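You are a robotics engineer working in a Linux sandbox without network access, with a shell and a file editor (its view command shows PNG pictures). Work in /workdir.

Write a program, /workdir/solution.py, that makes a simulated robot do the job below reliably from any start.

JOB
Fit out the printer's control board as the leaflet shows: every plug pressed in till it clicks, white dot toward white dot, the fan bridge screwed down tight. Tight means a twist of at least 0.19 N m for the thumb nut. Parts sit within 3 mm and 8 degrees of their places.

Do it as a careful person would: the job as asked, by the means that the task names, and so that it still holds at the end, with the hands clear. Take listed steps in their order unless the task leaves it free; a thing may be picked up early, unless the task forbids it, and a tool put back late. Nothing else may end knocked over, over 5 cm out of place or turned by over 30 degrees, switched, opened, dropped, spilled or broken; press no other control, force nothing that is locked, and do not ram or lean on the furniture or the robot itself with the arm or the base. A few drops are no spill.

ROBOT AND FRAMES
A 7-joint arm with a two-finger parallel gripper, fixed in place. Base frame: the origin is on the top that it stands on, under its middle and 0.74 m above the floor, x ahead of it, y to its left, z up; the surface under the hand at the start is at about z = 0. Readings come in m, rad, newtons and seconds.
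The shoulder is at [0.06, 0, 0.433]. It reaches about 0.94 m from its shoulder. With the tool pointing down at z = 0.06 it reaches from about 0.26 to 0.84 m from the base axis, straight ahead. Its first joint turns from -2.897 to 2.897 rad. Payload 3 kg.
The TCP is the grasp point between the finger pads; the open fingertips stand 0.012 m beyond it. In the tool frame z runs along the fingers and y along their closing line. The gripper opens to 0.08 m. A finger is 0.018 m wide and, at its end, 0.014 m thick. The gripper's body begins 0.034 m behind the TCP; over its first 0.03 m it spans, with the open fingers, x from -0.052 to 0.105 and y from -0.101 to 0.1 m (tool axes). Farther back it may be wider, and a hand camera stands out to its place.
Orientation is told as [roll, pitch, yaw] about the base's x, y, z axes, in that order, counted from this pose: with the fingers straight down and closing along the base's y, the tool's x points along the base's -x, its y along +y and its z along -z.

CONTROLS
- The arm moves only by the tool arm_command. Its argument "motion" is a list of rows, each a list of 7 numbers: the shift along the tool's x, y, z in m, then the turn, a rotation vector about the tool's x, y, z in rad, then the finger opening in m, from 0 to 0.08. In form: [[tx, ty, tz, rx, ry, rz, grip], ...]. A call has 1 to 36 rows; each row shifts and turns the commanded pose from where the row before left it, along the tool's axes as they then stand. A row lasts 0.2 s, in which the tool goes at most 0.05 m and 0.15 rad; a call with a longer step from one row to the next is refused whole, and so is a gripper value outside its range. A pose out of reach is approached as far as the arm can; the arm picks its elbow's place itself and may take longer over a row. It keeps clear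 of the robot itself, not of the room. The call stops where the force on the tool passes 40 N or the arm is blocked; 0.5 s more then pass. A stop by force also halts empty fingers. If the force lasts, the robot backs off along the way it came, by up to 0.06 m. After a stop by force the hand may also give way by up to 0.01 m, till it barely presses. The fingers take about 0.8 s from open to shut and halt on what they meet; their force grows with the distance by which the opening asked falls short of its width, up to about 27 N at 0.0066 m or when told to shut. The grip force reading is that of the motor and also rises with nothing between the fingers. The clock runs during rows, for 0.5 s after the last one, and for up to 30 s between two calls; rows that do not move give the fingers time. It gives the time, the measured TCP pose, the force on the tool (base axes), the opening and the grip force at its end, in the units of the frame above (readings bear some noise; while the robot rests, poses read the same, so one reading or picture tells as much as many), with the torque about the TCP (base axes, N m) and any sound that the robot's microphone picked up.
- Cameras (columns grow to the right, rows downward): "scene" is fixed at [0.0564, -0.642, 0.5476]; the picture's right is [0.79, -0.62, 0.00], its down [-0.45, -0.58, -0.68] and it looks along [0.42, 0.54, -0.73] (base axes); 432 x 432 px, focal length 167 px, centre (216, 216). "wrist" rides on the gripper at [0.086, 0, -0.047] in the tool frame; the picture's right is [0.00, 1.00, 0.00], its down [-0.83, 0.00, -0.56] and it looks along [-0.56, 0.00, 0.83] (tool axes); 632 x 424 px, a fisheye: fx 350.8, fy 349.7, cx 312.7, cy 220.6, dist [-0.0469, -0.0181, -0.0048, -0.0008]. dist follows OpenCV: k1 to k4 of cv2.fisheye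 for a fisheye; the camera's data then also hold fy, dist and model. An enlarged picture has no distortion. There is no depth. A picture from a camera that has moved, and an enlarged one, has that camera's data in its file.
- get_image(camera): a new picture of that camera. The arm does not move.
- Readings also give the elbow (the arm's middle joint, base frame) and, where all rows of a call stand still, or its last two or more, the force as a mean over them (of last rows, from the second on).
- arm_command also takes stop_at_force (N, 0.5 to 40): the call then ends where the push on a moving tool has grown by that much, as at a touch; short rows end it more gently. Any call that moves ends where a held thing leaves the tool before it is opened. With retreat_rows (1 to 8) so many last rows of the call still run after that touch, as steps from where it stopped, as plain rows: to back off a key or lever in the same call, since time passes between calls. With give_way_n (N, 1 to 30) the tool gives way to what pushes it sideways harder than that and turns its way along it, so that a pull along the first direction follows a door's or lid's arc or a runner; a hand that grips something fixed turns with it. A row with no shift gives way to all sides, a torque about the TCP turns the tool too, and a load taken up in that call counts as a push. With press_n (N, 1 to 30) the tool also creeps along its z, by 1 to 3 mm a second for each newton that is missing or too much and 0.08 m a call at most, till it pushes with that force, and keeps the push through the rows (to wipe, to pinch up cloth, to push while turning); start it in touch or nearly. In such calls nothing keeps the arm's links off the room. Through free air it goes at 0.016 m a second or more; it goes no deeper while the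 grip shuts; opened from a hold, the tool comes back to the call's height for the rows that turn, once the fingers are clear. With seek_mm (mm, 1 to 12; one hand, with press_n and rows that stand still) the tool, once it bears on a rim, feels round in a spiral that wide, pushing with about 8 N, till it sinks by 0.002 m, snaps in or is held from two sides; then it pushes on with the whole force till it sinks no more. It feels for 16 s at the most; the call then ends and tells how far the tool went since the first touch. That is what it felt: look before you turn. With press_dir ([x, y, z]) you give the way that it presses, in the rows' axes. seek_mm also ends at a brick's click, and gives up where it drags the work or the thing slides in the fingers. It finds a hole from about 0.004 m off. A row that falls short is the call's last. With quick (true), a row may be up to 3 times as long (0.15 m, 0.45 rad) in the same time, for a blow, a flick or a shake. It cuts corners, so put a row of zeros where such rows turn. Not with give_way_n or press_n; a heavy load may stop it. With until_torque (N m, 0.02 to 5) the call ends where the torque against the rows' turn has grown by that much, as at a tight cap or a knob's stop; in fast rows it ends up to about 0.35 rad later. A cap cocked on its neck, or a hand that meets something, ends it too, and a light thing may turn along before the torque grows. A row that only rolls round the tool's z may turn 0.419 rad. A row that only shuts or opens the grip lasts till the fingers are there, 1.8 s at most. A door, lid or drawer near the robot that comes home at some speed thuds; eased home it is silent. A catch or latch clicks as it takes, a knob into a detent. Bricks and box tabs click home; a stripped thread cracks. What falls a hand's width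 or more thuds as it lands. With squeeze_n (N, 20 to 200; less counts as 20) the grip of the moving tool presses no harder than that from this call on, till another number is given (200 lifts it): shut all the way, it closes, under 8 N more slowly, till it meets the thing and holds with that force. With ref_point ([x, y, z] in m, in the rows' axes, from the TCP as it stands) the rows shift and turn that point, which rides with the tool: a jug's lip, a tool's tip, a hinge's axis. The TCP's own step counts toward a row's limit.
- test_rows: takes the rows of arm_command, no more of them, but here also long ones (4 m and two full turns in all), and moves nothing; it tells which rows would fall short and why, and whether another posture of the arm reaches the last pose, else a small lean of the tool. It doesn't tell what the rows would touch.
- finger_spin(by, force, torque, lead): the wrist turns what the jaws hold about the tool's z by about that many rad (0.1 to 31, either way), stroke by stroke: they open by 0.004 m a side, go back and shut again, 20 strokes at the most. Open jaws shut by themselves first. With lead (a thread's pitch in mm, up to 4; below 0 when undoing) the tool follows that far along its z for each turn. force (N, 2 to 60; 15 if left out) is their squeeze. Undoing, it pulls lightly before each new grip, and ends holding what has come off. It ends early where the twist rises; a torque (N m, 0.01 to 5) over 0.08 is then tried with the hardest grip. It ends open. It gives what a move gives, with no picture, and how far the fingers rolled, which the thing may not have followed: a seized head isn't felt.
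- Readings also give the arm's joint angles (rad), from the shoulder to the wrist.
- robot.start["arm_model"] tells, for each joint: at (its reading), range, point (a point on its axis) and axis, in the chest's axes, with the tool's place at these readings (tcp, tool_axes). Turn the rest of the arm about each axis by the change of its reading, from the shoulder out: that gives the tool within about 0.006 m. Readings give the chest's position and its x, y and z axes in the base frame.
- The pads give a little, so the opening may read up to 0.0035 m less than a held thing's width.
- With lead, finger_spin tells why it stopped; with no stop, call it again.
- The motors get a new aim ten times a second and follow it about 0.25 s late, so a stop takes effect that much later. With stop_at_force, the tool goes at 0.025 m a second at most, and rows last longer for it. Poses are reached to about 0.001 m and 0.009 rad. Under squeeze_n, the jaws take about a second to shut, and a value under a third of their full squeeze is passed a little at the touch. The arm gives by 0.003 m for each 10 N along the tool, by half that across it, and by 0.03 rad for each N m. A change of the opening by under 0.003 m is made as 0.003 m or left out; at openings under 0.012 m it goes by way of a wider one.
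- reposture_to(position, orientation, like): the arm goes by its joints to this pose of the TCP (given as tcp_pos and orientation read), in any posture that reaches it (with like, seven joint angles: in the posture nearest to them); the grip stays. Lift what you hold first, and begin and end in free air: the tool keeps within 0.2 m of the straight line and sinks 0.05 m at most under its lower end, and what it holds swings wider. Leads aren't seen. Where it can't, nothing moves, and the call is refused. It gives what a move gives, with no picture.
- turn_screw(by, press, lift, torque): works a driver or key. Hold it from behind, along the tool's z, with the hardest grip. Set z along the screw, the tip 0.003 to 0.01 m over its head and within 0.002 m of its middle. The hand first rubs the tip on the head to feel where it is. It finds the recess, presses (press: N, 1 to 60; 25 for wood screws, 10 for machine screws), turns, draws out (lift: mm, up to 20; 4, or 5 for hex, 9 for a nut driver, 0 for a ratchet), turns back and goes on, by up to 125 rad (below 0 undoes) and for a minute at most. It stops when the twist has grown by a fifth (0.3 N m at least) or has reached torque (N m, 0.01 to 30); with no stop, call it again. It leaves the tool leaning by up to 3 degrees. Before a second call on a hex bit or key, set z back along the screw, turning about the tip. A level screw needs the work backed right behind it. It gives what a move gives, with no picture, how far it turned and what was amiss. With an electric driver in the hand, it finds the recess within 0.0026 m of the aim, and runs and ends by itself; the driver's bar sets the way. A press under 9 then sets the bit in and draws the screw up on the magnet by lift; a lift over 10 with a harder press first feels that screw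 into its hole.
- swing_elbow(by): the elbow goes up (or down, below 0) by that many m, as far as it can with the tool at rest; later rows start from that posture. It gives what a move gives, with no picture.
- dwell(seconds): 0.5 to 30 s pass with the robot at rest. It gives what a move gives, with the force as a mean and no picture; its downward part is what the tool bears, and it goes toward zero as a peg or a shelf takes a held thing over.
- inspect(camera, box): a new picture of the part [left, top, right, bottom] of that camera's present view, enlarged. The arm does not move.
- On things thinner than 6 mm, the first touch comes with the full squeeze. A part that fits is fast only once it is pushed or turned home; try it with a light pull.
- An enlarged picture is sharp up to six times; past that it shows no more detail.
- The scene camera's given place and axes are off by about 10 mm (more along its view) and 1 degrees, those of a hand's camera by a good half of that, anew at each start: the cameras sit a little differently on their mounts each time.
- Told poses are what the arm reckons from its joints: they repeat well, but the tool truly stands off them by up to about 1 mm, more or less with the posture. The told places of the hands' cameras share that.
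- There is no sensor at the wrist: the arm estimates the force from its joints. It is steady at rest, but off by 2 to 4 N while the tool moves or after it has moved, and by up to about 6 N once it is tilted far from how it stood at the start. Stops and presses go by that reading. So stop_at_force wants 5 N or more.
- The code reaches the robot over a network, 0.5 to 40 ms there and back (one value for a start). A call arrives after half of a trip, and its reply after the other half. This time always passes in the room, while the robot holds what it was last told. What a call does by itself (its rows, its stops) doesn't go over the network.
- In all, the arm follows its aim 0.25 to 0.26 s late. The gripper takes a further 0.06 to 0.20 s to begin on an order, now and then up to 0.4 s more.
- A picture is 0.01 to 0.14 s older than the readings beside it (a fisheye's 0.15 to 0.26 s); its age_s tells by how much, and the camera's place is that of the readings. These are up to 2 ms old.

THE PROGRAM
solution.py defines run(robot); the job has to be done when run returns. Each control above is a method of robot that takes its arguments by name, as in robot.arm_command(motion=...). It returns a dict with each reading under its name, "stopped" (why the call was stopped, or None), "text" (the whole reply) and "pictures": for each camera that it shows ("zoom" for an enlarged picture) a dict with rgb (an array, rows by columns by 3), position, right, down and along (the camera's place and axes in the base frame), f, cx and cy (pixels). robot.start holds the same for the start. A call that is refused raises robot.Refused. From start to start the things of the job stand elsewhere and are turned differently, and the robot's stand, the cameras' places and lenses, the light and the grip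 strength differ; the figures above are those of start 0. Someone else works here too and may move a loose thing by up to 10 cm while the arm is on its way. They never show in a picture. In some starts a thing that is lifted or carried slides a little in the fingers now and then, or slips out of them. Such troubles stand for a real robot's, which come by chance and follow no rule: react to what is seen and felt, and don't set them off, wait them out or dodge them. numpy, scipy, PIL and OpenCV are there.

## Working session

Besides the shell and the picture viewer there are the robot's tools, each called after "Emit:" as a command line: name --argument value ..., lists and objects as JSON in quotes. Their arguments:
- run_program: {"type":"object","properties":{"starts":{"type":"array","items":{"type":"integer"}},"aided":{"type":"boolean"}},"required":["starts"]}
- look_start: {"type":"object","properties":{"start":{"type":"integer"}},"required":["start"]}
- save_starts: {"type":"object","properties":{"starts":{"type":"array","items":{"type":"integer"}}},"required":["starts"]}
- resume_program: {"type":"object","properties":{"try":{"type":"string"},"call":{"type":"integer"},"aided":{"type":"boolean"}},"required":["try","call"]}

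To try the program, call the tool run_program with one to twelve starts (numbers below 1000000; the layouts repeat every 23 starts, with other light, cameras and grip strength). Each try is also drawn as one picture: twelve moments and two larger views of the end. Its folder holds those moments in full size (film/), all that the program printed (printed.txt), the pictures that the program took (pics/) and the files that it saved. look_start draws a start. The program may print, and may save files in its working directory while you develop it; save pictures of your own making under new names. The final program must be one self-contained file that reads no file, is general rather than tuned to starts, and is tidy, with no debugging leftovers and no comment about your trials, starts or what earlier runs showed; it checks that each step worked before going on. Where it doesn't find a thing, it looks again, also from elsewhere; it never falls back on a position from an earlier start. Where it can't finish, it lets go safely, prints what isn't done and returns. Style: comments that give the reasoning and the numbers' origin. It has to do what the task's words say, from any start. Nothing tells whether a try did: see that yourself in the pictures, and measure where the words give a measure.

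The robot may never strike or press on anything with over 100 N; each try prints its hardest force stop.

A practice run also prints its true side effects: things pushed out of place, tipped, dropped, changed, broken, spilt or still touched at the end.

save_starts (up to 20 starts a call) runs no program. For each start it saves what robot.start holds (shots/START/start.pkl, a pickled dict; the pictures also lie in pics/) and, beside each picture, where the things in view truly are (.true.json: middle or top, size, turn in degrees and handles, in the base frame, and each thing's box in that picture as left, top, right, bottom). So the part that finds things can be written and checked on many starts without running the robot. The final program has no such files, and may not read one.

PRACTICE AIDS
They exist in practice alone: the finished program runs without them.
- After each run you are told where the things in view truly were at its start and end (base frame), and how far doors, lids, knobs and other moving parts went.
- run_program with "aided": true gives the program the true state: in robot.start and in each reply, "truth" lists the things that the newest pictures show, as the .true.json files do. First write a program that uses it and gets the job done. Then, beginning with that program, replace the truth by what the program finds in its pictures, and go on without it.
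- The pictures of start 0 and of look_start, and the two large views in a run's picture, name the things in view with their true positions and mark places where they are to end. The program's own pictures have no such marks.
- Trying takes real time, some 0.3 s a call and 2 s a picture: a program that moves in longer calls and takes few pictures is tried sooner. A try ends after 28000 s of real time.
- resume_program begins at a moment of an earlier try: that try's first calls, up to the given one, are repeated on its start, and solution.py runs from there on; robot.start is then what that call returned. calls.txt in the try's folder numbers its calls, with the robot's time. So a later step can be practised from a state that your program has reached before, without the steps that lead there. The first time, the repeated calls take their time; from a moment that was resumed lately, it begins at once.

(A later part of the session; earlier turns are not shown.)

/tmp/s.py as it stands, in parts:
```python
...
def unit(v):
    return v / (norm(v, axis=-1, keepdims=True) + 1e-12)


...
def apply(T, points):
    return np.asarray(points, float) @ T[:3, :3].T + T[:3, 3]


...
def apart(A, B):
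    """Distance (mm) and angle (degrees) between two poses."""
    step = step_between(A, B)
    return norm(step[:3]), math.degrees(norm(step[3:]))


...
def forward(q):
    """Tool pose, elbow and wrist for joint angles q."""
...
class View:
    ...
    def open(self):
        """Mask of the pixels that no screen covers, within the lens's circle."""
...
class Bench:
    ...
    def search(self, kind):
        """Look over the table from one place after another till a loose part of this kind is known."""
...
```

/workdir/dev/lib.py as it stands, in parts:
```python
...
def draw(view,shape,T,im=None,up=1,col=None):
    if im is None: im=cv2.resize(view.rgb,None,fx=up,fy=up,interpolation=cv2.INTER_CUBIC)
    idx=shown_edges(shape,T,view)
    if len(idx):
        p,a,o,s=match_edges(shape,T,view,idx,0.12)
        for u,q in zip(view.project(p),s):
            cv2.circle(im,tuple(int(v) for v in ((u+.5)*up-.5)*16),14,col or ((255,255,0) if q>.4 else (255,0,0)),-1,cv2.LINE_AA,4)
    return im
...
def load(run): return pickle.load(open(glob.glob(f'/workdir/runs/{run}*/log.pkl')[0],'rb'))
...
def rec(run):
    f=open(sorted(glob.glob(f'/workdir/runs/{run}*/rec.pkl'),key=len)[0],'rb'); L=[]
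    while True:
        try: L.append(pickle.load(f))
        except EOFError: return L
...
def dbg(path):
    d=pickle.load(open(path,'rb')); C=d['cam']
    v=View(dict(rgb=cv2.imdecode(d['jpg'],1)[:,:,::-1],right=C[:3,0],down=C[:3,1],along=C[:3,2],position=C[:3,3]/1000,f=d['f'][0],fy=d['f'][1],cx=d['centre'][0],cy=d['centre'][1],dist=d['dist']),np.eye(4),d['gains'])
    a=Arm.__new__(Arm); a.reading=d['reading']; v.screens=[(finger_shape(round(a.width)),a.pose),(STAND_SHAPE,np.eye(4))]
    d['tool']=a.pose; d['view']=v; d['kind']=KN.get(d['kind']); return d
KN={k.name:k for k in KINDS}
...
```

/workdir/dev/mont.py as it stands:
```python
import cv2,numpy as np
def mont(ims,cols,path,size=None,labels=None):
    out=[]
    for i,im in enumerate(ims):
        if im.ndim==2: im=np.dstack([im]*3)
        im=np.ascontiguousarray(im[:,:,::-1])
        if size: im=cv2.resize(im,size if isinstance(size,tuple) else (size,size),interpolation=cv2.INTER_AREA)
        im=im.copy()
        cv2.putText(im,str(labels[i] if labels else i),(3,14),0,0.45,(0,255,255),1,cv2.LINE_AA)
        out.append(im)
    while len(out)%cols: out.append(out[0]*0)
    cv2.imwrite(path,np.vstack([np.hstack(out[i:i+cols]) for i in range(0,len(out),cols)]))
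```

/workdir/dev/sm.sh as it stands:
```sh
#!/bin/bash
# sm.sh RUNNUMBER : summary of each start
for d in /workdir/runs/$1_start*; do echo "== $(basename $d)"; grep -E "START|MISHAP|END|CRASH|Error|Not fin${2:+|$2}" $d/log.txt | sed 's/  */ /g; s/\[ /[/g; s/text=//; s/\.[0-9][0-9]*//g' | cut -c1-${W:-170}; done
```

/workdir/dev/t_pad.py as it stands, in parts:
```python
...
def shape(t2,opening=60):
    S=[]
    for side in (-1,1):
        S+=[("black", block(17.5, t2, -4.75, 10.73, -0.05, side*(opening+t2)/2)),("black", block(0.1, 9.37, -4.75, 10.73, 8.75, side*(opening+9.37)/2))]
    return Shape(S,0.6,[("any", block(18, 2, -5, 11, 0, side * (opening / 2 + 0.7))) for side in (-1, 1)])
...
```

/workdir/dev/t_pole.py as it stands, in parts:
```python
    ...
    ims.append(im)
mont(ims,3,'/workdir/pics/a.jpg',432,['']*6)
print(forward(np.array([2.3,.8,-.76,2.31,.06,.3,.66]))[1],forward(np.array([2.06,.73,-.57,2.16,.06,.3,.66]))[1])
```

```bash
cd /workdir; sed -i 's/|REFUSED//' dev/sm.sh; cat > dev/t_ref.py <<'E'
from lib import *
import re,ast
for r in sorted(glob.glob(f'/workdir/runs/{sys.argv[1]}*')):
    last=None
    for l in open(r+'/log.txt'):
        if l.startswith('REFUSED repos'):
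            m=re.match(r"REFUSED reposture_to (\{.*\}) from (\[.*?\]) ",l); kw=ast.literal_eval(m[1]); a=np.array(ast.literal_eval(m[2])); b=np.array(kw['like'])
            if last is not None and abs(last-b).max()<.3: last=b; continue
            last=b; A,B=forward(a)[0],forward(b)[0]
            print(r[-7:],'REF',a,b-a,A[:3,3].round(),B[:3,3].round(),'ang %.0f'%apart(A,B)[1])
    L=rec(os.path.basename(r)+'/../'+os.path.basename(r)); q=None
    for i,l in enumerate(L):
        if l[0]=='reposture_to':
            b=np.array(l[1]['like']); A,B=forward(q)[0],forward(b)[0]; got=np.array(l[2]['joint angles'])
            if (l[2]['finger_force']>15 and abs(b-q).max()>1.5) or l[2]['stopped'] or abs(got-b).max()>.3: print(r[-7:],i,'ok ' if not l[2]['stopped'] else l[2]['stopped'][:30],q,b-q,A[:3,3].round(),B[:3,3].round(),'ang %.0f'%apart(A,B)[1],'dev %.2f'%abs(got-b).max(),'dt %.1f'%(l[2]['t']-t),'ff',l[2]['finger_force'])
        elif l[2].get('stopped') and 'as was asked' not in l[2]['stopped']: print(r[-7:],i,l[0],l[2]['stopped'][:90],l[2]['tcp_pos'])
        if 'joint angles' in l[2]: q=np.array(l[2]['joint angles']); t=l[2]['t']
E
sed -i "s#f=open(glob.glob(f'/workdir/runs/{run}\*/rec.pkl')\[0\],'rb')#f=open(sorted(glob.glob(f'/workdir/runs/{run}*/rec.pkl'),key=len)[0],'rb')#" dev/lib.py; cd dev; python t_ref.py 019 | sed 's/  */ /g' | cut -c1-220
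```

```text
_start0 73 ok [-1.5 0.74 0.08 2.05 0.55 1.19 0.28] [ 0.04 -0.12 0.1 0.14 -0.33 -0.25 -3.14] [ 213. -393. 88.] [ 223. -379. 92.] ang 164 dev 0.00 dt 5.6 ff 27.0
_start0 124 ok [-1.59 0.68 0.11 2.2 0.78 1.06 0.29] [ 0.13 -0.06 0.08 -0.01 -0.57 -0.11 -3.15] [ 206. -385. 88.] [ 223. -379. 92.] ang 152 dev 0.00 dt 5.8 ff 27.3
_start0 190 arm_command stopped in row 10: it sank and bears again, or is held from two sides; the commanded pose [0.4455, -0.2559, 0.0363]
_start0 320 arm_command stopped in row 10: it sank and bears again, or is held from two sides; the commanded pose [0.3329, -0.2478, 0.0307]
_start0 599 arm_command stopped in row 10: it sank and bears again, or is held from two sides; the commanded pose [0.3819, -0.1904, 0.0367]
_start0 668 finger_spin the twist at the wrist rose to the torque asked for [0.3813, -0.1909, 0.0728]
_start0 748 finger_spin it turns too hard, or the strokes slip, at about 0.24 N m [0.5176, -0.3262, 0.0731]
start18 REF [ 1.45 0.51 -0.06 2.45 -1.63 0.49 -3.49] [ 0.5 0.14 -0.25 -0.07 0.69 0.46 3.23] [161. 407. 86.] [173. 363. 95.] ang 158
start18 REF [ 1.44 0.47 -0.05 2.47 -1.6 0.49 -3.53] [ 0.46 0.3 -0.1 -0.43 1.09 0.78 3.23] [161. 407. 99.] [ 93. 407. 95.] ang 145
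start18 67 ok [ 1.95 0.73 -0.21 2.09 -0.4 1.11 -0.34] [-0.45 -0.1 0.24 0.05 0.22 -0.07 -2.88] [ 79. 412. 86.] [100. 408. 95.] ang 154 dev 0.07 dt 5.6 ff 42.9
start18 141 arm_command stopped in row 10: it sank and bears again, or is held from two sides; the commanded pose [0.4642, 0.334, 0.0349]
start18 154 ok [ 0.41 0.74 -0.04 2.02 -0.04 1.27 -0.03] [-0.55 -0.19 0.38 0.4 0.58 -0.55 -2.71] [425. 129. 88.] [407. 153. 95.] ang 136 dev 0.01 dt 5.4 ff 43.1
start18 195 ok [ 1.33 0.35 0.05 2.53 -1.51 0.53 -3.65] [ 0.28 0.21 -0.1 -0.25 0.5 0.37 1.68] [161. 408. 135.] [158. 432. 111.] ang 112 dev 0.06 dt 3.0 ff 43.2
start18 196 ok [ 1.56 0.56 0.01 2.28 -1.03 0.92 -1.97] [ 0.35 0.21 -0.16 -0.24 0.52 0.35 1.67] [158. 432. 111.] [ 93. 407. 95.] ang 108 dev 0.03 dt 2.9 ff 42.7
start18 226 arm_command stopped in row 10: it sank and bears again, or is held from two sides; the commanded pose [0.5299, 0.3342, 0.035]
start18 335 ok [-0.24 0.76 0.18 2.04 0.98 0.93 0.44] [ 0.11 0.01 0.02 -0.14 -0.64 0.07 -3.1 ] [565. 82. 84.] [567. 95. 91.] ang 153 dev 0.03 dt 5.6 ff 43.3
start18 352 ok [ 0.07 0.87 0.04 1.68 0.17 1.16 -2.91] [-0.49 -0.1 0.32 0.44 1.11 -0.42 3.33] [596. 93. 84.] [579. 91. 89.] ang 121 dev 0.01 dt 6.4 ff 43.1
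start18 418 arm_command stopped in row 10: it sank and bears again, or is held from two sides; the commanded pose [0.4337, 0.2599, 0.0309]
start18 465 ok [-0.43 0.64 0.25 2.33 0.97 0.84 0.29] [ 0.32 -0.01 -0.09 -0.15 -0.79 0.1 -3.19] [466. 41. 85.] [469. 57. 90.] ang 138 dev 0.04 dt 6.0 ff 43.1
start18 612 arm_command stopped in row 10: the force on the tool passed its limit at 40 N (the readings are from a [0.5111, 0.2606, 0.0303]
start18 647 ok [-0.24 1.06 0.17 1.41 0.32 1.46 0.44] [-0.01 -0.18 0.05 0.28 -0.09 -0.3 -3.1 ] [620. 28. 84.] [607. 35. 93.] ang 180 dev 0.01 dt 5.1 ff 43.4
start18 675 arm_command stopped in row 10: it sank and bears again, or is held from two sides; the commanded pose [0.5371, 0.2601, 0.0303]
start18 699 arm_command stopped in row 10: it sank and bears again, or is held from two sides; the commanded pose [0.5656, 0.26, 0.0403]
start18 780 arm_command stopped in row 10: it sank and bears again, or is held from two sides; the commanded pose [0.5946, 0.3336, 0.0391]
start18 789 arm_command stopped in row 1: the force on the tool passed its limit at 40 N (the readings are from af [0.6298, 0.1693, 0.0168]
start18 843 finger_spin the twist at the wrist rose to the torque asked for [0.4044, 0.3351, 0.0719]
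start18 918 finger_spin the twist at the wrist rose to the torque asked for [0.5965, 0.3355, 0.0722]
start22 REF [ 1.99 0.69 -0.23 2.21 -0.44 1.06 -0.3 ] [-0.41 -0.14 0.23 0.11 0.04 -0.14 -2.99] [ 80. 379. 85.] [ 96. 370. 94.] ang 166
start22 REF [ 0.23 0.66 -0.18 2.27 -0.79 0.97 -0.24] [-0.69 -0.02 0.32 -0.13 0.72 0.08 -2.81] [449. -94. 86.] [ 446. -124. 94.] ang 129
start22 80 ok [ 1.77 0.51 -0.1 2.31 -0.44 1.06 -1.81] [-0.12 0.05 0.04 0.02 0.09 -0.16 -1.53] [ 90. 373. 128.] [ 97. 370. 94.] ang 83 dev 0.01 dt 2.8 ff 28.3
start22 112 arm_command stopped in row 10: it sank and bears again, or is held from two sides; the commanded pose [0.4431, 0.2336, 0.0342]
start22 153 ok [ 1.74 0.51 -0.07 2.29 -0.43 1.08 -1.84] [-0.08 0.05 0. 0.03 0.08 -0.17 -1.5 ] [ 88. 375. 130.] [ 96. 371. 94.] ang 82 dev 0.02 dt 2.8 ff 28.2
start22 199 ok [-0.18 0.65 -0.05 2.25 0.18 1.15 0.06] [-0.19 -0.01 0.1 -0.04 -0.03 -0.08 -1.5 ] [378. -56. 87.] [412. -87. 87.] ang 86 dev 0.01 dt 2.8 ff 28.2
start22 200 ok [-0.38 0.64 0.06 2.21 0.14 1.08 -1.43] [-0.17 -0.01 0.09 -0.04 -0.03 -0.08 -1.51] [411. -87. 87.] [ 444. -126. 94.] ang 86 dev 0.02 dt 2.7 ff 28.3
start22 374 arm_command stopped in row 10: it sank and bears again, or is held from two sides; the commanded pose [0.4066, 0.16, 0.0307]
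start22 402 ok [-0.27 0.85 0.09 1.8 0.36 1.31 0.27] [-0.21 -0.18 0.22 0.35 0.02 -0.48 -2.88] [535. -13. 85.] [522. -7. 91.] ang 165 dev 0.02 dt 5.0 ff 28.0
start22 427 arm_command stopped in row 10: it sank and bears again, or is held from two sides; the commanded pose [0.4355, 0.1602, 0.0303]
start22 568 ok [ 0.06 0.94 0.03 1.59 0.29 1.5 -0.04] [-0.01 -0.23 0.03 0.4 -0.26 -0.41 -3.02] [548. 100. 92.] [511. 60. 90.] ang 177 dev 0.04 dt 4.9 ff 28.4
_start3 REF [ 1.68 0.82 -0.1 1.89 -0.62 1.18 -0.4 ] [-0.51 -0.1 0.43 0.15 -0.28 -0.09 -3.02] [160. 478. 85.] [174. 469. 94.] ang 180
_start3 REF [ 0.03 0.47 0.06 2.73 -2.53 -0.38 -1.58] [-0.6 -0.43 0.77 0.22 1.36 0.7 0.93] [191. 110. 141.] [323. 93. 162.] ang 128
_start3 158 ok [ 1.66 0.53 -0.1 2.59 -2.42 0.87 -0.01] [-0.18 0.05 0.04 -0.22 1.05 0.05 -1.67] [140. 404. 89.] [235. 391. 99.] ang 62 dev 0.04 dt 2.9 ff 26.9
_start3 159 ok [ 1.44 0.57 -0.02 2.37 -1.38 0.93 -1.67] [-0.15 0.05 0.01 -0.22 1.06 0.04 -1.67] [235. 390. 100.] [219. 393. 92.] ang 66 dev 0.06 dt 2.9 ff 27.2
_start3 185 arm_command stopped in row 10: it sank and bears again, or is held from two sides; the commanded pose [0.4017, 0.3337, 0.0346]
_start3 248 ok [ 1.47 0.8 -0.05 1.91 -0.22 1.32 -0.17] [-0.16 -0.17 0.04 0.23 -0.1 -0.3 -3.17] [172. 407. 84.] [219. 391. 94.] ang 180 dev 0.07 dt 5.6 ff 27.1
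_start3 300 ok [ 0.24 1.04 -0.01 1.39 0.21 1.6 0.12] [-0.16 -0.26 0.14 0.46 0.05 -0.51 -2.89] [560. 161. 86.] [546. 156. 92.] ang 164 dev 0.04 dt 5.0 ff 27.0
_start3 326 arm_command stopped in row 10: it sank and bears again, or is held from two sides; the commanded pose [0.3076, 0.26, 0.0321]
_start3 370 arm_command stopped in row 10: it sank and bears again, or is held from two sides; the commanded pose [0.3353, 0.2599, 0.0311]
_start3 412 arm_command stopped in row 10: it sank and bears again, or is held from two sides; the commanded pose [0.3596, 0.2605, 0.0308]
_start3 514 the held thing left the tool; [ 0.35 0.5 -0.01 2.56 0.05 0.09 0.06] [ 0.14 0.02 -0. -0.05 0. 0.03 0.26] [461. 137. 88.] [454. 197. 88.] ang 7 dev 0.01 dt 1.3 ff 20.5
_start3 529 the held thing left the tool; [ 0.28 1.02 0.04 1.43 0.25 1.49 -0.77] [-0.03 0.04 -0.06 -0.07 -0.04 0.19 0.91] [556. 216. 84.] [550. 159. 91.] ang 57 dev 0.01 dt 2.1 ff 20.5
```

```bash
cd /workdir; cat > dev/ln.sh <<'E'
#!/bin/bash
# ln.sh RUNDIR from to : log entries by number
awk -v a=$2 -v b=$3 '/^\[[0-9]+ c/{n=substr($1,2)+0} n>=a && n<=b' /workdir/runs/$1/log.txt | grep -v ^REFUSED | sed 's/the force on the tool changed.*tool got//; s/  */ /g; s/\[ /[/g; s/\([0-9][0-9]\)\.[0-9]*/\1/g' | cut -c1-${W:-210}
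E
chmod +x dev/ln.sh; dev/ln.sh 019_start22 318 326; dev/ln.sh 019_start22 269 273; echo; dev/ln.sh 019_start18 136 149;  dev/ln.sh 019_start18 295 308; dev/ln.sh 019_start18 384 386; dev/ln.sh 019_start18 419 423
```

```text
[318 c593] plan wireless module purpose=fit cost=0.73 lean=0 width=1.7 opening=17 tcp=[-0.05 0. 42] up=[0. -0. -1.] d=[284 87]
[319 c597] refit wireless module [821 132 26] up [-0.01 -0.01 1. ] ratings=[1.41 1.41] dot=0 change=[0.01 0.01 0.06 -0.27 0.77 -0.19] settle=-0.15
[320 c597] plan wireless module purpose=fit cost=0.65 lean=0 width=1.7 opening=17 tcp=[-0.05 0. 42] up=[0.01 0.01 -1. ] d=[1.22 0.82]
[321 c600] grip off=[-0.11 -0.1 -0.01] width=0.8 want=1.7 force=[0.7 1. -0.6] ff=28
[322 c601] MISHAP text=the fingers missed the wireless module at=[821 132 48] t=892
[323 c605] scan blobs=['white [470 264] 111', 'white [566 263] 120', 'white [533 263] 114']
[324 c606] examine spacer ratings=[0.]
[325 c607] examine spacer [555 299 28] up [0.07 -0.03 1. ] ratings=[1.21]
[326 c608] examine spacer ratings=[0.]
gone spacer [548 303 19]
[269 c510] plan relay purpose=stand* cost=5.41 lean=0 width=17 opening=33 tcp=[0. 0. 20] up=[0.22 -0.04 -0.97] d=[163 117]
[270 c513] refit relay [541 108 13] up [-0. 0.29 0.96] ratings=[1.42 1.42] dot=-1 change=[-0.92 4.39 -1.04 -2.52 -46 172] settle=2.51
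[271 c513] plan relay purpose=stand* cost=5.22 lean=0 width=17 opening=33 tcp=[0. 0. 20] up=[0.29 -0. -0.96] d=[4.52 4.91]
[272 c516] grip off=[-0.51 0.3 -0.03] width=23 want=17 force=[1.2 0.1 -0.8] ff=28
[273 c517] MISHAP text=the fingers missed the relay at=[540 106 22] t=751

[136 c237] plan gold driver purpose=stand cost=6.68 lean=3 width=13 opening=29 tcp=[10 -1. 25] up=[0.78 -0.01 -0.63] d=[1.82 1.98]
[137 c240] grip off=[-0.33 -0.49 -0.08] width=13 want=13 force=[0.4 -1.3 0.3] ff=43
[138 c244] held gold driver [401 159 78 ] up [0.06 0.01 1. ] ratings=[1.65] change=[1.73 -0.28 1.1 -0.03 0.8 -0.58]
[139 c246] set lean=2 left=1.38 off=[-0.66 -0.06 1.38] force=[1.8 -0.7 0.9]
[140 c248] plan gold driver purpose=fit cost=0.61 lean=0 width=13 opening=29 tcp=[0. -1. 23] up=[-0. -0. -1.] d=[18 40]
[141 c253] refit gold driver [398 155 10 ] up [0.38 0.04 0.92] ratings=[0.03 0.05] dot=-1 change=[-3.37 -0.58 -0.52 10 -33 175] settle=3.02
[142 c253] MISHAP text=the gold driver isn't where it was at=[400 160 80] t=359
[143 c256] scan blobs=['yellow [404 127] 189', 'white [417 129] 161']
[144 c257] examine gold driver [404 133 9.7] up [-1. -0. 0.06] ratings=[1.49]
[145 c257] plan gold driver purpose=stand cost=6.52 lean=0 width=13 opening=29 tcp=[-9.05 -1. 25] up=[0.8 -0. -0.59] d=[179 159]
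[146 c259] refit gold driver [404 135 8.5] up [-0.99 0. -0.1 ] ratings=[1.73 1.73] dot=0 change=[0.67 2.21 1.87 9.25 1.47 0.26] settle=-0.6
[147 c259] plan gold driver purpose=stand cost=6.98 lean=4 width=13 opening=29 tcp=[-12 -1. 23] up=[0.81 0. -0.59] d=[2.88 0.38]
[148 c262] grip off=[0.19 0.71 0.62] width=23 want=13 force=[1.9 -2.1 1. ] ff=43
[149 c263] MISHAP text=the fingers missed the gold driver at=[406 123 20 ] t=374
[295 c565] place yellow fuse [510 259 33] up [-0.01 -0. 1. ] score=0.61 board=[0.37 0.03 -0.38 0.13 0.34 -0.05]
[296 c565] lineup off=[0.59 0.39 -0.77 0.12 0.96 0.95] lag=[-0.53 0.31 -0.04 -0.07 -0.17 0.16]
[297 c567] held yellow fuse [511 260 26] up [-0.01 -0. 1. ] ratings=[1.43] change=[0.04 -0.04 -0.75 -0.39 0.71 -0.51]
[298 c567] place yellow fuse [511 260 26] up [-0.01 -0. 1. ] score=0.68 board=[0.62 -0.14 -0.54 0.12 0.32 -0.05]
[299 c567] lineup off=[0.17 -0.25 -0.01 -0.13 1.14 -0.6 ] lag=[-0.07 0.24 0.83 -0.14 0.36 0.12]
[300 c569] enter left=4.21 off=[0.56 0.12 4.21] force=[1.1 -0.4 2.3] heard=
[301 c570] seek off=[3.46 0.82 1.31] force=[-3.3 1.1 7.4] heard= stopped=None
[302 c571] press off=[3.96 0.62 0.91] force=[-5.7 -0.8 16] heard= stopped=None
[303 c578] top off=[1.74 -0.73 4.31] force=[-1.7 -2.2 6.3] heard=
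[304 c582] top off=[1.24 -0.53 3.41] force=[-2.4 0.6 5.9] heard=
[305 c586] top off=[1.04 0.17 3.21] force=[-1.2 -0.2 2.5] heard=
[306 c587] MISHAP text=the yellow fuse didn't click at=[510 260 79] t=891
[307 c592] board score=0.53 step=[-0.16 -0.03 0.32]
[308 c592] scan blobs=['yellow [512 260] 153', 'white [594 242] 185', 'white [405 298] 179', 'white [186 454] 113']
[384 c724] plan spacer purpose=fit cost=1.68 lean=0 width=15 opening=31 tcp=[-6.62 0. 28] up=[-0.01 -0.07 -1. ] d=[439 63 ]
[385 c729] refit spacer [207 451 19 ] up [0.11 -0.01 0.99] ratings=[0.05 0.07] dot=0 change=[9.05 -2.23 1.6 -1.92 -0.82 -0.67] settle=-1.24
[386 c729] MISHAP text=the spacer isn't where it was at=[195 447 82] t=1102
[419 c783] plan fan bridge purpose=fit cost=0.38 lean=0 width=40 opening=56 tcp=[3. 0. 17] up=[-0.02 -0. -1. ] d=[168 43]
[420 c786] refit fan bridge [621 168 4.4] up [0.01 0.01 1. ] ratings=[1.7 1.7] dot=0 change=[-3.62 -0.32 -3.91 0.92 0.47 0.13] settle=3.4
[421 c786] plan fan bridge purpose=fit cost=0.46 lean=0 width=40 opening=56 tcp=[9. 0. 17] up=[-0.01 0.01 -1. ] d=[1.56 0.85]
[422 c789] grip off=[0.66 0.9 0.9 ] width=43 want=40 force=[-1.6 0.1 2.5] ff=0.0
[423 c790] MISHAP text=the fingers missed the fan bridge at=[629 169 16] t=1182
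```

```bash
cd /workdir/dev; cat > show.py <<'E'
"""show.py RUNDIR:n,n,n RUNDIR:n ... -> pics/a.jpg (env RAW, R cols, S size)"""
from lib import *
S=int(os.environ.get('S',330)); C=int(os.environ.get('R',4)); ims=[]
for a in sys.argv[1:]:
    r,ns=a.split(':'); r=r.replace('_','_start') if 'start' not in r else r
    for n in ns.split(','):
        d=dbg(f'/workdir/runs/{r}/dbg/{int(n):03d}.pkl'); v=d['view']; im=v.rgb.copy()
        if not os.environ.get('RAW'):
            if d['T'] is not None: im=draw(v,d['kind'].shape,d['T'],im)
            if d['kw'].get('_board') is not None: im=draw(v,BOARD,d['kw']['_board'],im)
        k=S/max(im.shape[:2]); im=cv2.resize(im,None,fx=k,fy=k,interpolation=cv2.INTER_AREA); o=np.zeros((S,S,3),np.uint8); o[:im.shape[0],:im.shape[1]]=im[:S,:S]
        cv2.putText(o,f"{r.split('start')[1]}:{n} {d['tag']}",(3,14),0,.5,(255,0,255),1); ims.append(o)
while len(ims)%C and len(ims)>C: ims.append(ims[0]*0)
cv2.imwrite('/workdir/pics/a.jpg',np.vstack([np.hstack(ims[i:i+C]) for i in range(0,len(ims),C)])[:,:,::-1])
E
../dev/ln.sh 019_start22 326 340 | grep scan | cut -c1-200; ../dev/ln.sh 019_start18 309 312; python show.py 019_22:270,325,319,323 019_18:138,146,297,420
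```

```text
[327 c610] scan blobs=['white [448 143] 369', 'white [479 157] 375', 'white [501 156] 342', 'white [594 139] 144', 'white [561 159] 551', 'white [520 163] 220', 'white [593 160] 127', 'white [405 198]
[328 c612] scan blobs=['white [403 196] 149', 'white [557 266] 151', 'white [526 267] 121', 'white [494 266] 182', 'white [461 266] 177', 'white [431 266] 175']
[329 c614] scan blobs=[]
[330 c616] scan blobs=['white [501 125] 305']
[331 c618] scan blobs=[]
[332 c620] scan blobs=['white [484 203] 142', 'white [406 203] 272', 'white [502 266] 123', 'white [471 266] 111']
[333 c622] scan blobs=['white [405 197] 169', 'white [478 201] 324']
[334 c624] scan blobs=['green [515 136] 32', 'white [498 161] 146', 'white [520 160] 163']
[335 c626] scan blobs=[]
[336 c628] scan blobs=[]
[337 c630] scan blobs=[]
[338 c632] scan blobs=[]
[339 c634] scan blobs=[]
[340 c636] scan blobs=['white [479 200] 222']
[309 c593] examine yellow fuse [511 260 20] up [0.13 -0.01 0.99] ratings=[1.72]
[310 c594] examine spacer ratings=[0.]
[311 c595] examine spacer ratings=[0.]
[312 c596] examine spacer [194 455 12] up [0.05 -0.06 1. ] ratings=[1.04]
```

View /workdir/pics/a.jpg

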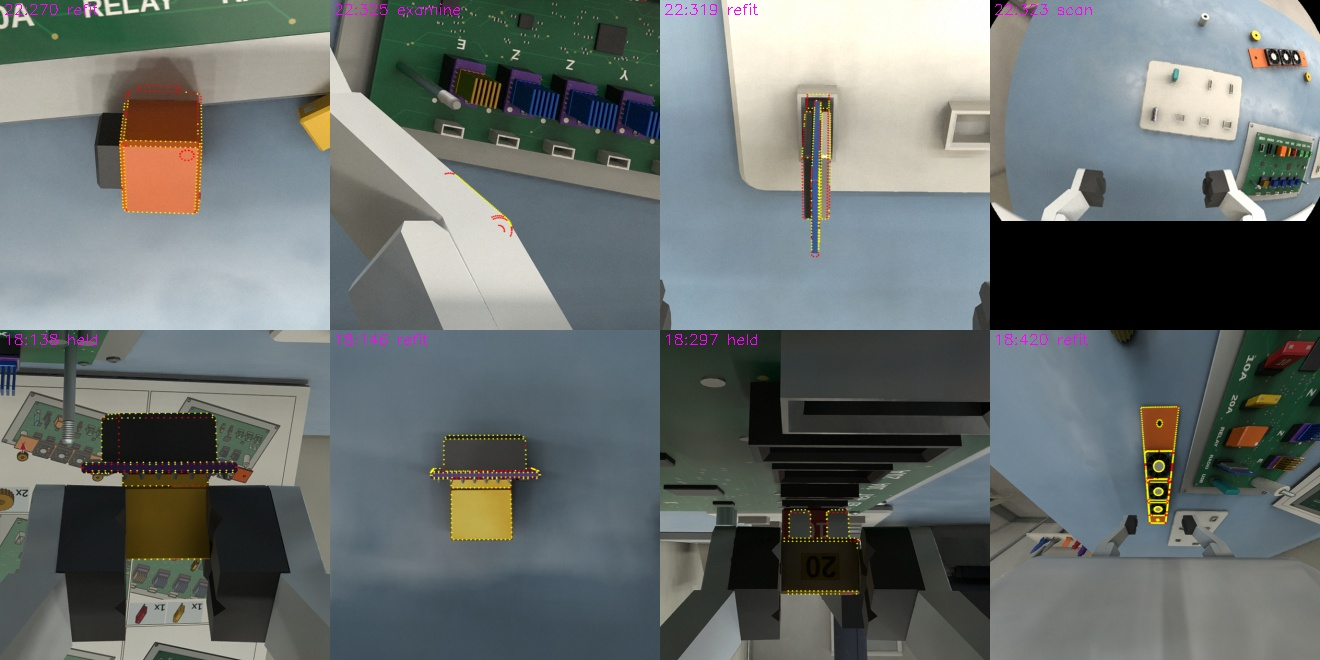

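```bash
cd /workdir; cat > dev/stat.py <<'E'
import sys,glob,re,numpy as np
np.set_printoptions(suppress=True,linewidth=200,precision=1)
def arr(l,k):
    m=re.search(k+r'=\[([^\]]*)\]',l); return np.array(m[1].split(),float)
def val(l,k): return float(re.search(k+r'=(-?[\d.]+)',l)[1])
rows=[]; sets=[]; ch={}
for f in sorted(glob.glob(f'/workdir/runs/{sys.argv[1]}*/log.txt')):
    s=f.split('start')[1].split('/')[0]; cur=None; prev=''
    for l in open(f):
        m=re.match(r'\[(\d+) c\d+\] (\w+) (.*)',l)
        if not m: continue
        n,tag,r=m.groups()
        if tag=='plan': plan=l; kind=r.split(' purpose')[0]; pur=re.search('purpose=(\S+)',l)[1]
        if tag=='held' and prev=='grip': ch.setdefault('top' if arr(plan,'up')[2]<-.9 else 'tilt',[]).append(arr(l,'change'))
        if tag=='set': sets.append(val(l,'left'))
        if tag=='enter': cur=[kind,f"{s}:{n} {kind[:6]} l{val(plan,'lean'):.0f} w{val(plan,'width'):.0f} enter{arr(l,'off')}{'S' if 'snap' in l else ''}"]; rows.append(cur)
        if tag in('seek','press','top'): cur[1]+=f" {tag}{arr(l,'off')}{'S' if 'snap' in l else ''}"
        if tag=='spin': cur[1]+=f" spin{val(l,'rolled'):.0f}"
        if tag=='twist': cur[1]+=' tw'+str((arr(l,'twists')*100).round().astype(int).tolist()).replace(' ','')
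        prev=tag
if len(sys.argv)<3:
    for k,v in ch.items(): print(k,len(v),np.median(v,0),np.percentile(v,5,0),np.percentile(v,95,0))
    print('set left',np.percentile(sets,[0,10,50,90,100]))
for k,r in sorted(rows,key=lambda x:x[0]):
    if re.search(sys.argv[2] if len(sys.argv)>2 else 'top|seek|fuse',k+r): print(re.sub(' +',' ',r).replace('[ ','['))
E
mv dev/stat.py dev/stats.py; python dev/stats.py 019 2>/dev/null; python dev/stats.py 019 'green|blue' 2>/dev/null | cut -d' ' -f1,2,5- | paste - - | cut -c1-200
```

```text
top 70 [-0.   0.3  0.8 -0.   0.1  0.1] [-1.1 -0.5 -0.5 -1.1 -0.8 -1.6] [1.4 1.  1.9 0.9 3.6 1.4]
tilt 44 [ 0.8  0.2  0.4 -0.1  0.1 -0. ] [-1.4 -0.5 -1.1 -0.9 -6.6 -1.5] [2.3 0.8 2.3 1.  3.2 1.1]
set left [-1.5 -0.9  0.3  1.5  2.2]
0:112 blue d l0 w14 enter[-0. -0.4 5.5] press[-2.1 2.4 0.5] top[0.4 -0.4 0.1]S
18:60 blue d l0 w14 enter[1.5 0.2 1.1] press[1.4 0.4 -1.9] top[0.2 0.2 1.1]S
3:188 green l0 w15 enter[2.7 -0.7 6. ] press[2.7 -0.6 2.4] top[1. -0.9 -0.6]S
0:239 red fu l4 w19 enter[0.4 -0.6 2.5] press[0.6 -0.8 0.4] top[0.9 -1.6 -0.2]S
18:280 red fu l4 w19 enter[0.8 0.3 2.5] press[0.9 0.4 -1.5]S
22:260 red fu l7 w19 enter[2.1 -0.3 2.6] press[2.6 -0.3 -0.2]S
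3:243 red fu l7 w19 enter[0.1 -0.1 3.9] press[2.4 -0.1 0.5] top[0.5 0.1 -0.7]S
0:323 spacer l0 w16 enter[1.2 -1.1 44.5] seek[0.3 0.4 -0.6]
18:416 spacer l0 w16 enter[0.4 -0.3 43.7] seek[-0.3 -0.5 -0.3]
0:367 thumb l0 w25 enter[-0.1 0.8 1.1] spin18 spin18 spin4 top[0.5 -0.1 -0.4] tw[12,12,26,20,11,16,15,30,20,6,20,26] tw[14,21,23,32,20,12,20,22,18,26,34,24] tw[20,8,8,18,18,20,26,28,32,32]
0:387 thumb l0 w25 enter[0.1 0.8 0.5] spin18 spin18 spin5 top[-0.7 -0.4 -0.3] tw[8,2,4,13,18,14,25,16,9,27,18,9] tw[3,8,-18,-12,9,-12,-12,10,16,20,24,26] tw[1,-13,-5,0,-1,15,34,19,13,9,29,32] tw[15,15,13,18,11,17,2,12,7,20,17,-6] tw[20,20,16,17,10,12,7,10,20,26,20,20] tw[8,-8,6,-4,-8,9,20,18,30,36,29]
18:456 thumb l0 w25 enter[-0. -0.2 0.7] spin17 spin15 spin5 top[-0.5 0.1 0.8] tw[25,16,19,31,19,20,24,14,16,16,19,22] tw[20,24,20,30,22,26,24,30,46,32]
18:475 thumb l0 w25 enter[0.5 -0.6 0.8] spin17 spin17 spin5 top[0.2 -0.2 0.8] tw[38,34,18,44,38,12,50,48,30]
18:366 wirele l4 w24 enter[0.3 1.1 6.1] seek[-2.9 0.5 -0.7]S press[-2.9 0.4 -0.7]S
0:259 yellow l5 w19 enter[-0.5 0.4 2.6] press[-0.1 -0.4 -1.6]S
18:300 yellow l0 w19 enter[0.6 0.1 4.2] seek[3.5 0.8 1.3] press[4. 0.6 0.9] top[1.7 -0.7 4.3] top[1.2 -0.5 3.4] top[1. 0.2 3.2]
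18:324 yellow l0 w19 enter[-0.8 0.1 4.7] press[-1.3 0.1 1. ] top[0.2 0.2 0.7]S
22:294 yellow l5 w19 enter[-1. 0.1 4.7] seek[1.9 0.5 -0.3]S press[2. 0.3 -1.6]S
3:264 yellow l3 w19 enter[-0.6 0.6 4.6] seek[-2.7 -0.3 2.1] press[-2.9 0.2 0.6] top[4.1 0.4 -1.1]S
0:66 blue w14 enter[0. -0.1 0.4] press[-0.1 -0.1 -1.1]S	0:92 blue w14 enter[-0.2 -0.1 -0.3] press[-0.4 -0.4 -1.8]S
0:112 blue w14 enter[-0. -0.4 5.5] press[-2.1 2.4 0.5] top[0.4 -0.4 0.1]S	0:135 blue w14 enter[-0.1 -0.2 -0.4] press[0.6 -0.1 -1.6]S
18:60 blue w14 enter[1.5 0.2 1.1] press[1.4 0.4 -1.9] top[0.2 0.2 1.1]S	18:81 blue w14 enter[-1.7 0.1 6.8] press[-2.4 0.1 0.7]S
18:103 blue w14 enter[0.2 -0.6 -0.3] press[0. -0.8 -1.6]S	18:129 blue w14 enter[0.2 1.2 7.2] press[-2.3 1.1 0.1]S
22:67 blue w14 enter[0.1 0.1 7.4] press[-1.4 0.1 0.1]S	22:103 blue w14 enter[0.1 0.6 -0.3] press[0.5 0.2 -1.7]S
22:123 blue w14 enter[0.4 -0.6 -0. ] press[0. -0.2 -1.3]S	22:158 blue w14 enter[-0. 0.5 -1.2] press[0.4 0.5 -2.6]S
3:76 blue w14 enter[-0.3 0.1 -0.4] press[-0.2 0.4 -2. ]S	3:96 blue w14 enter[0.4 0.5 -0.7] press[0.1 0.1 -1.7]S
3:116 blue w14 enter[1.3 0. 6.5] press[2. -0.3 0.2]S	3:136 blue w14 enter[0.2 -0. 1.5] press[0.1 -0.4 -1.9]S
0:177 green enter[0.6 -0.8 4.9] press[1. -1.1 -0.1]S	0:197 green enter[1.1 -1.2 3.5] press[1. -1. -0.2]S
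0:217 green enter[0.2 -0.4 3.8] press[0.6 -0.6 -1. ]S	18:208 green enter[-0.7 1.2 4.3] press[-0.7 1.1 -0.8]S
18:228 green enter[0.5 0.1 7.8] press[-3.1 -0.5 0.2]S	18:260 green enter[0.9 0.4 4.2] press[1.1 0.2 -0. ]S
22:198 green enter[-0.9 -0.5 4.7] press[-1.5 -0.4 -0.4]S	22:224 green enter[1.6 -0.1 5.1] press[1.6 0.3 -0.6]S
22:246 green enter[0.5 0.1 2.1] press[0.5 0.3 -2.5]S	3:188 green enter[2.7 -0.7 6. ] press[2.7 -0.6 2.4] top[1. -0.9 -0.6]S
3:209 green enter[1.4 -0.6 4.9] press[2.1 -0.3 -0.5]S	3:229 green enter[-1.1 -0.2 4.6] press[-0.9 0.2 -0.3]S
```

```bash
cd /workdir/dev; cat > t_acc.py <<'E'
from lib import *
def things(r):
    t=r.get('truth') or []; return t['things'] if isinstance(t,dict) else t
A={}
for r in sorted(glob.glob(f'/workdir/runs/{sys.argv[1]}*')):
    L=rec(os.path.basename(r)); fin=[np.array(t['centre'])*1000 for l in L[-3:] for t in things(l[2]) if 'board' not in t['name']]
    D=[(f,pickle.load(open(f,'rb'))) for f in sorted(glob.glob(r+'/dbg/*.pkl'))]; k2=0
    for f,d in D:
        if d['tag'] not in('place','refit','held') or d['T'] is None: continue
        k=KN[d['kind']]; T=d['T']; m=apply(T,k.shape.middle*[0,0,1]); C=np.array([t['centre'] for t in things(L[d['call']][2])]).reshape(-1,3)*1000
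        if not len(C): continue
        c=C[norm(C-m,axis=1).argmin()]
        if norm(c-m)>8: continue
        s=unit((m-d['cam'][:3,3])*[1,1,0]); F=np.array([s,np.cross(Z,s),Z])
        if d['tag']=='place':
            B=d['kw']['_board']; pl=min((apply(B,p) for q,p,_ in STEPS if q is k),key=lambda p:norm((p-m)[:2])); ft=min(fin,key=lambda p:norm((p-pl)[:2]))
            if norm((ft-pl)[:2])<5:
                A.setdefault(('slot',k.name),[]).append(F@((pl-ft)*[1,1,0]))
                k2+=1
                if len(sys.argv)>2 and k2%2==0 and k.name[:3] in sys.argv[2]: print(r[-2:],f[-7:-4],k.name[:5],'part err',(F@(m-c)).round(1),'slot err',(F@(pl-ft))[:2].round(1),'sight',s[:2].round(1))
        A.setdefault((d['tag'],k.name),[]).append(F@(m-c))
for k,v in sorted(A.items()):
    if k[0]!='held': print(k,len(v),np.mean(v,0).round(1),np.std(v,0).round(1))
E
python t_acc.py 019 blu
```

```text
t0 064 blue  part err [-0.1  0.8 -1.8] slot err [0.1 0.6] sight [-0.7  0.7]
t0 090 blue  part err [-0.3  0.1 -1.6] slot err [-0.7  0.2] sight [-0.7  0.7]
t0 110 blue  part err [-2.   0.2 -0.2] slot err [ 0.5 -0.4] sight [ 0.7 -0.7]
t0 133 blue  part err [-0.5  0.2 -0.7] slot err [0.7 0.8] sight [-0.7  0.8]
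18 058 blue  part err [-2.8 -0.2 -2.2] slot err [-2.  -0.5] sight [-1. -0.]
18 079 blue  part err [-2.2  0.3 -0.4] slot err [-0.3  0.9] sight [1.  0.1]
18 101 blue  part err [-1.8 -0.4 -2. ] slot err [-2.1 -1.2] sight [-1.  -0.1]
18 127 blue  part err [-2.   0.7 -0.4] slot err [-0.1 -0.4] sight [1.  0.1]
22 065 blue  part err [-2.  -0.2  0.1] slot err [-0.2 -0.5] sight [1. 0.]
22 101 blue  part err [ 0.2  0.1 -1.3] slot err [-0.4 -0.4] sight [1. 0.]
22 121 blue  part err [ 0.3  0.8 -1.4] slot err [0.6 0.7] sight [-1.  0.]
22 156 blue  part err [ 0.1  0.5 -1.2] slot err [ 0.2 -0.3] sight [1. 0.]
t3 074 blue  part err [-0.7 -0.1 -1.2] slot err [-0.8 -0.7] sight [ 1. -0.]
t3 094 blue  part err [-0.5 -0.2 -2. ] slot err [-0.5 -0.4] sight [ 1. -0.]
t3 114 blue  part err [-1.5  1.1  1. ] slot err [0.8 0.7] sight [-1.   0.1]
t3 134 blue  part err [-0.2 -0.6 -1.6] slot err [-0.5 -0.2] sight [ 1. -0.]
('place', 'blue driver') 32 [-1.   0.2 -1. ] [1.  0.5 0.8]
('place', 'fan bridge') 4 [-0.8 -0.4 -1.5] [1.5 0.4 0.9]
('place', 'firmware stick') 4 [ 0.2  0.9 -1.5] [0.4 0.5 0.7]
('place', 'gold driver') 8 [ 0.1  0.3 -1.1] [0.5 0.7 1.1]
('place', 'green plug') 24 [-1.6  0.4 -0.2] [0.9 0.6 0.8]
('place', 'red fuse') 8 [-0.3 -0.1 -1.1] [1.1 0.6 0.8]
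('place', 'relay') 8 [ 0.1  1.1 -1.1] [1.  0.1 0.7]
('place', 'spacer') 8 [-0.5 -0.2 -1. ] [0.7 0.2 0.5]
('place', 'thumb nut') 2 [-0.4 -0.5 -0.3] [0.  0.2 0.2]
('place', 'wireless module') 3 [ 0.   1.  -1.2] [0.1 0.2 0.5]
('place', 'yellow fuse') 9 [-0.4  0.3 -1.2] [0.9 0.4 0.8]
('refit', 'blue driver') 42 [-0.8  0.4  0. ] [0.8 0.8 1. ]
('refit', 'fan bridge') 4 [-0.8 -0.4 -1.8] [0.9 0.8 0.5]
('refit', 'firmware stick') 3 [-0.5  0.7 -1.3] [0.3 0.2 0.6]
('refit', 'gold driver') 13 [-0.6 -0.2 -0.2] [1.1 0.8 0.9]
('refit', 'green plug') 32 [-0.6  0.4 -0.3] [1.1 1.1 0.9]
('refit', 'red fuse') 7 [-0.2 -0.  -0.7] [0.8 0.5 0.4]
('refit', 'relay') 14 [ 0.3  0.6 -1.6] [1.7 0.9 1.3]
('refit', 'spacer') 8 [-0.4  0.3 -0.5] [0.7 0.9 0.4]
('refit', 'thumb nut') 1 [-0.6  0.5  0.5] [0. 0. 0.]
('refit', 'wireless module') 5 [-0.5  0.2 -0.2] [0.6 0.5 1.3]
('refit', 'yellow fuse') 9 [ 0.4  0.5 -0.9] [1.  0.7 0.8]
('slot', 'blue driver') 32 [-0.3  0.   0. ] [0.8 0.5 0. ]
('slot', 'fan bridge') 4 [-0.7 -0.5  0. ] [1.1 0.2 0. ]
('slot', 'firmware stick') 4 [-0.4  1.1  0. ] [1.1 0.4 0. ]
('slot', 'gold driver') 8 [0.3 0.2 0. ] [0.8 0.6 0. ]
('slot', 'green plug') 24 [-0.2  0.4  0. ] [0.9 0.5 0. ]
('slot', 'red fuse') 8 [0.5 0.2 0. ] [0.9 0.4 0. ]
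('slot', 'relay') 8 [0.3 0.6 0. ] [0.4 0.2 0. ]
('slot', 'spacer') 8 [ 0.2 -0.2  0. ] [0.6 0.4 0. ]
('slot', 'thumb nut') 2 [-0.  -0.8  0. ] [0. 0. 0.]
('slot', 'wireless module') 3 [0.3 0.9 0. ] [0.6 0.4 0. ]
('slot', 'yellow fuse') 9 [0.1 0.3 0. ] [0.7 0.4 0. ]
```

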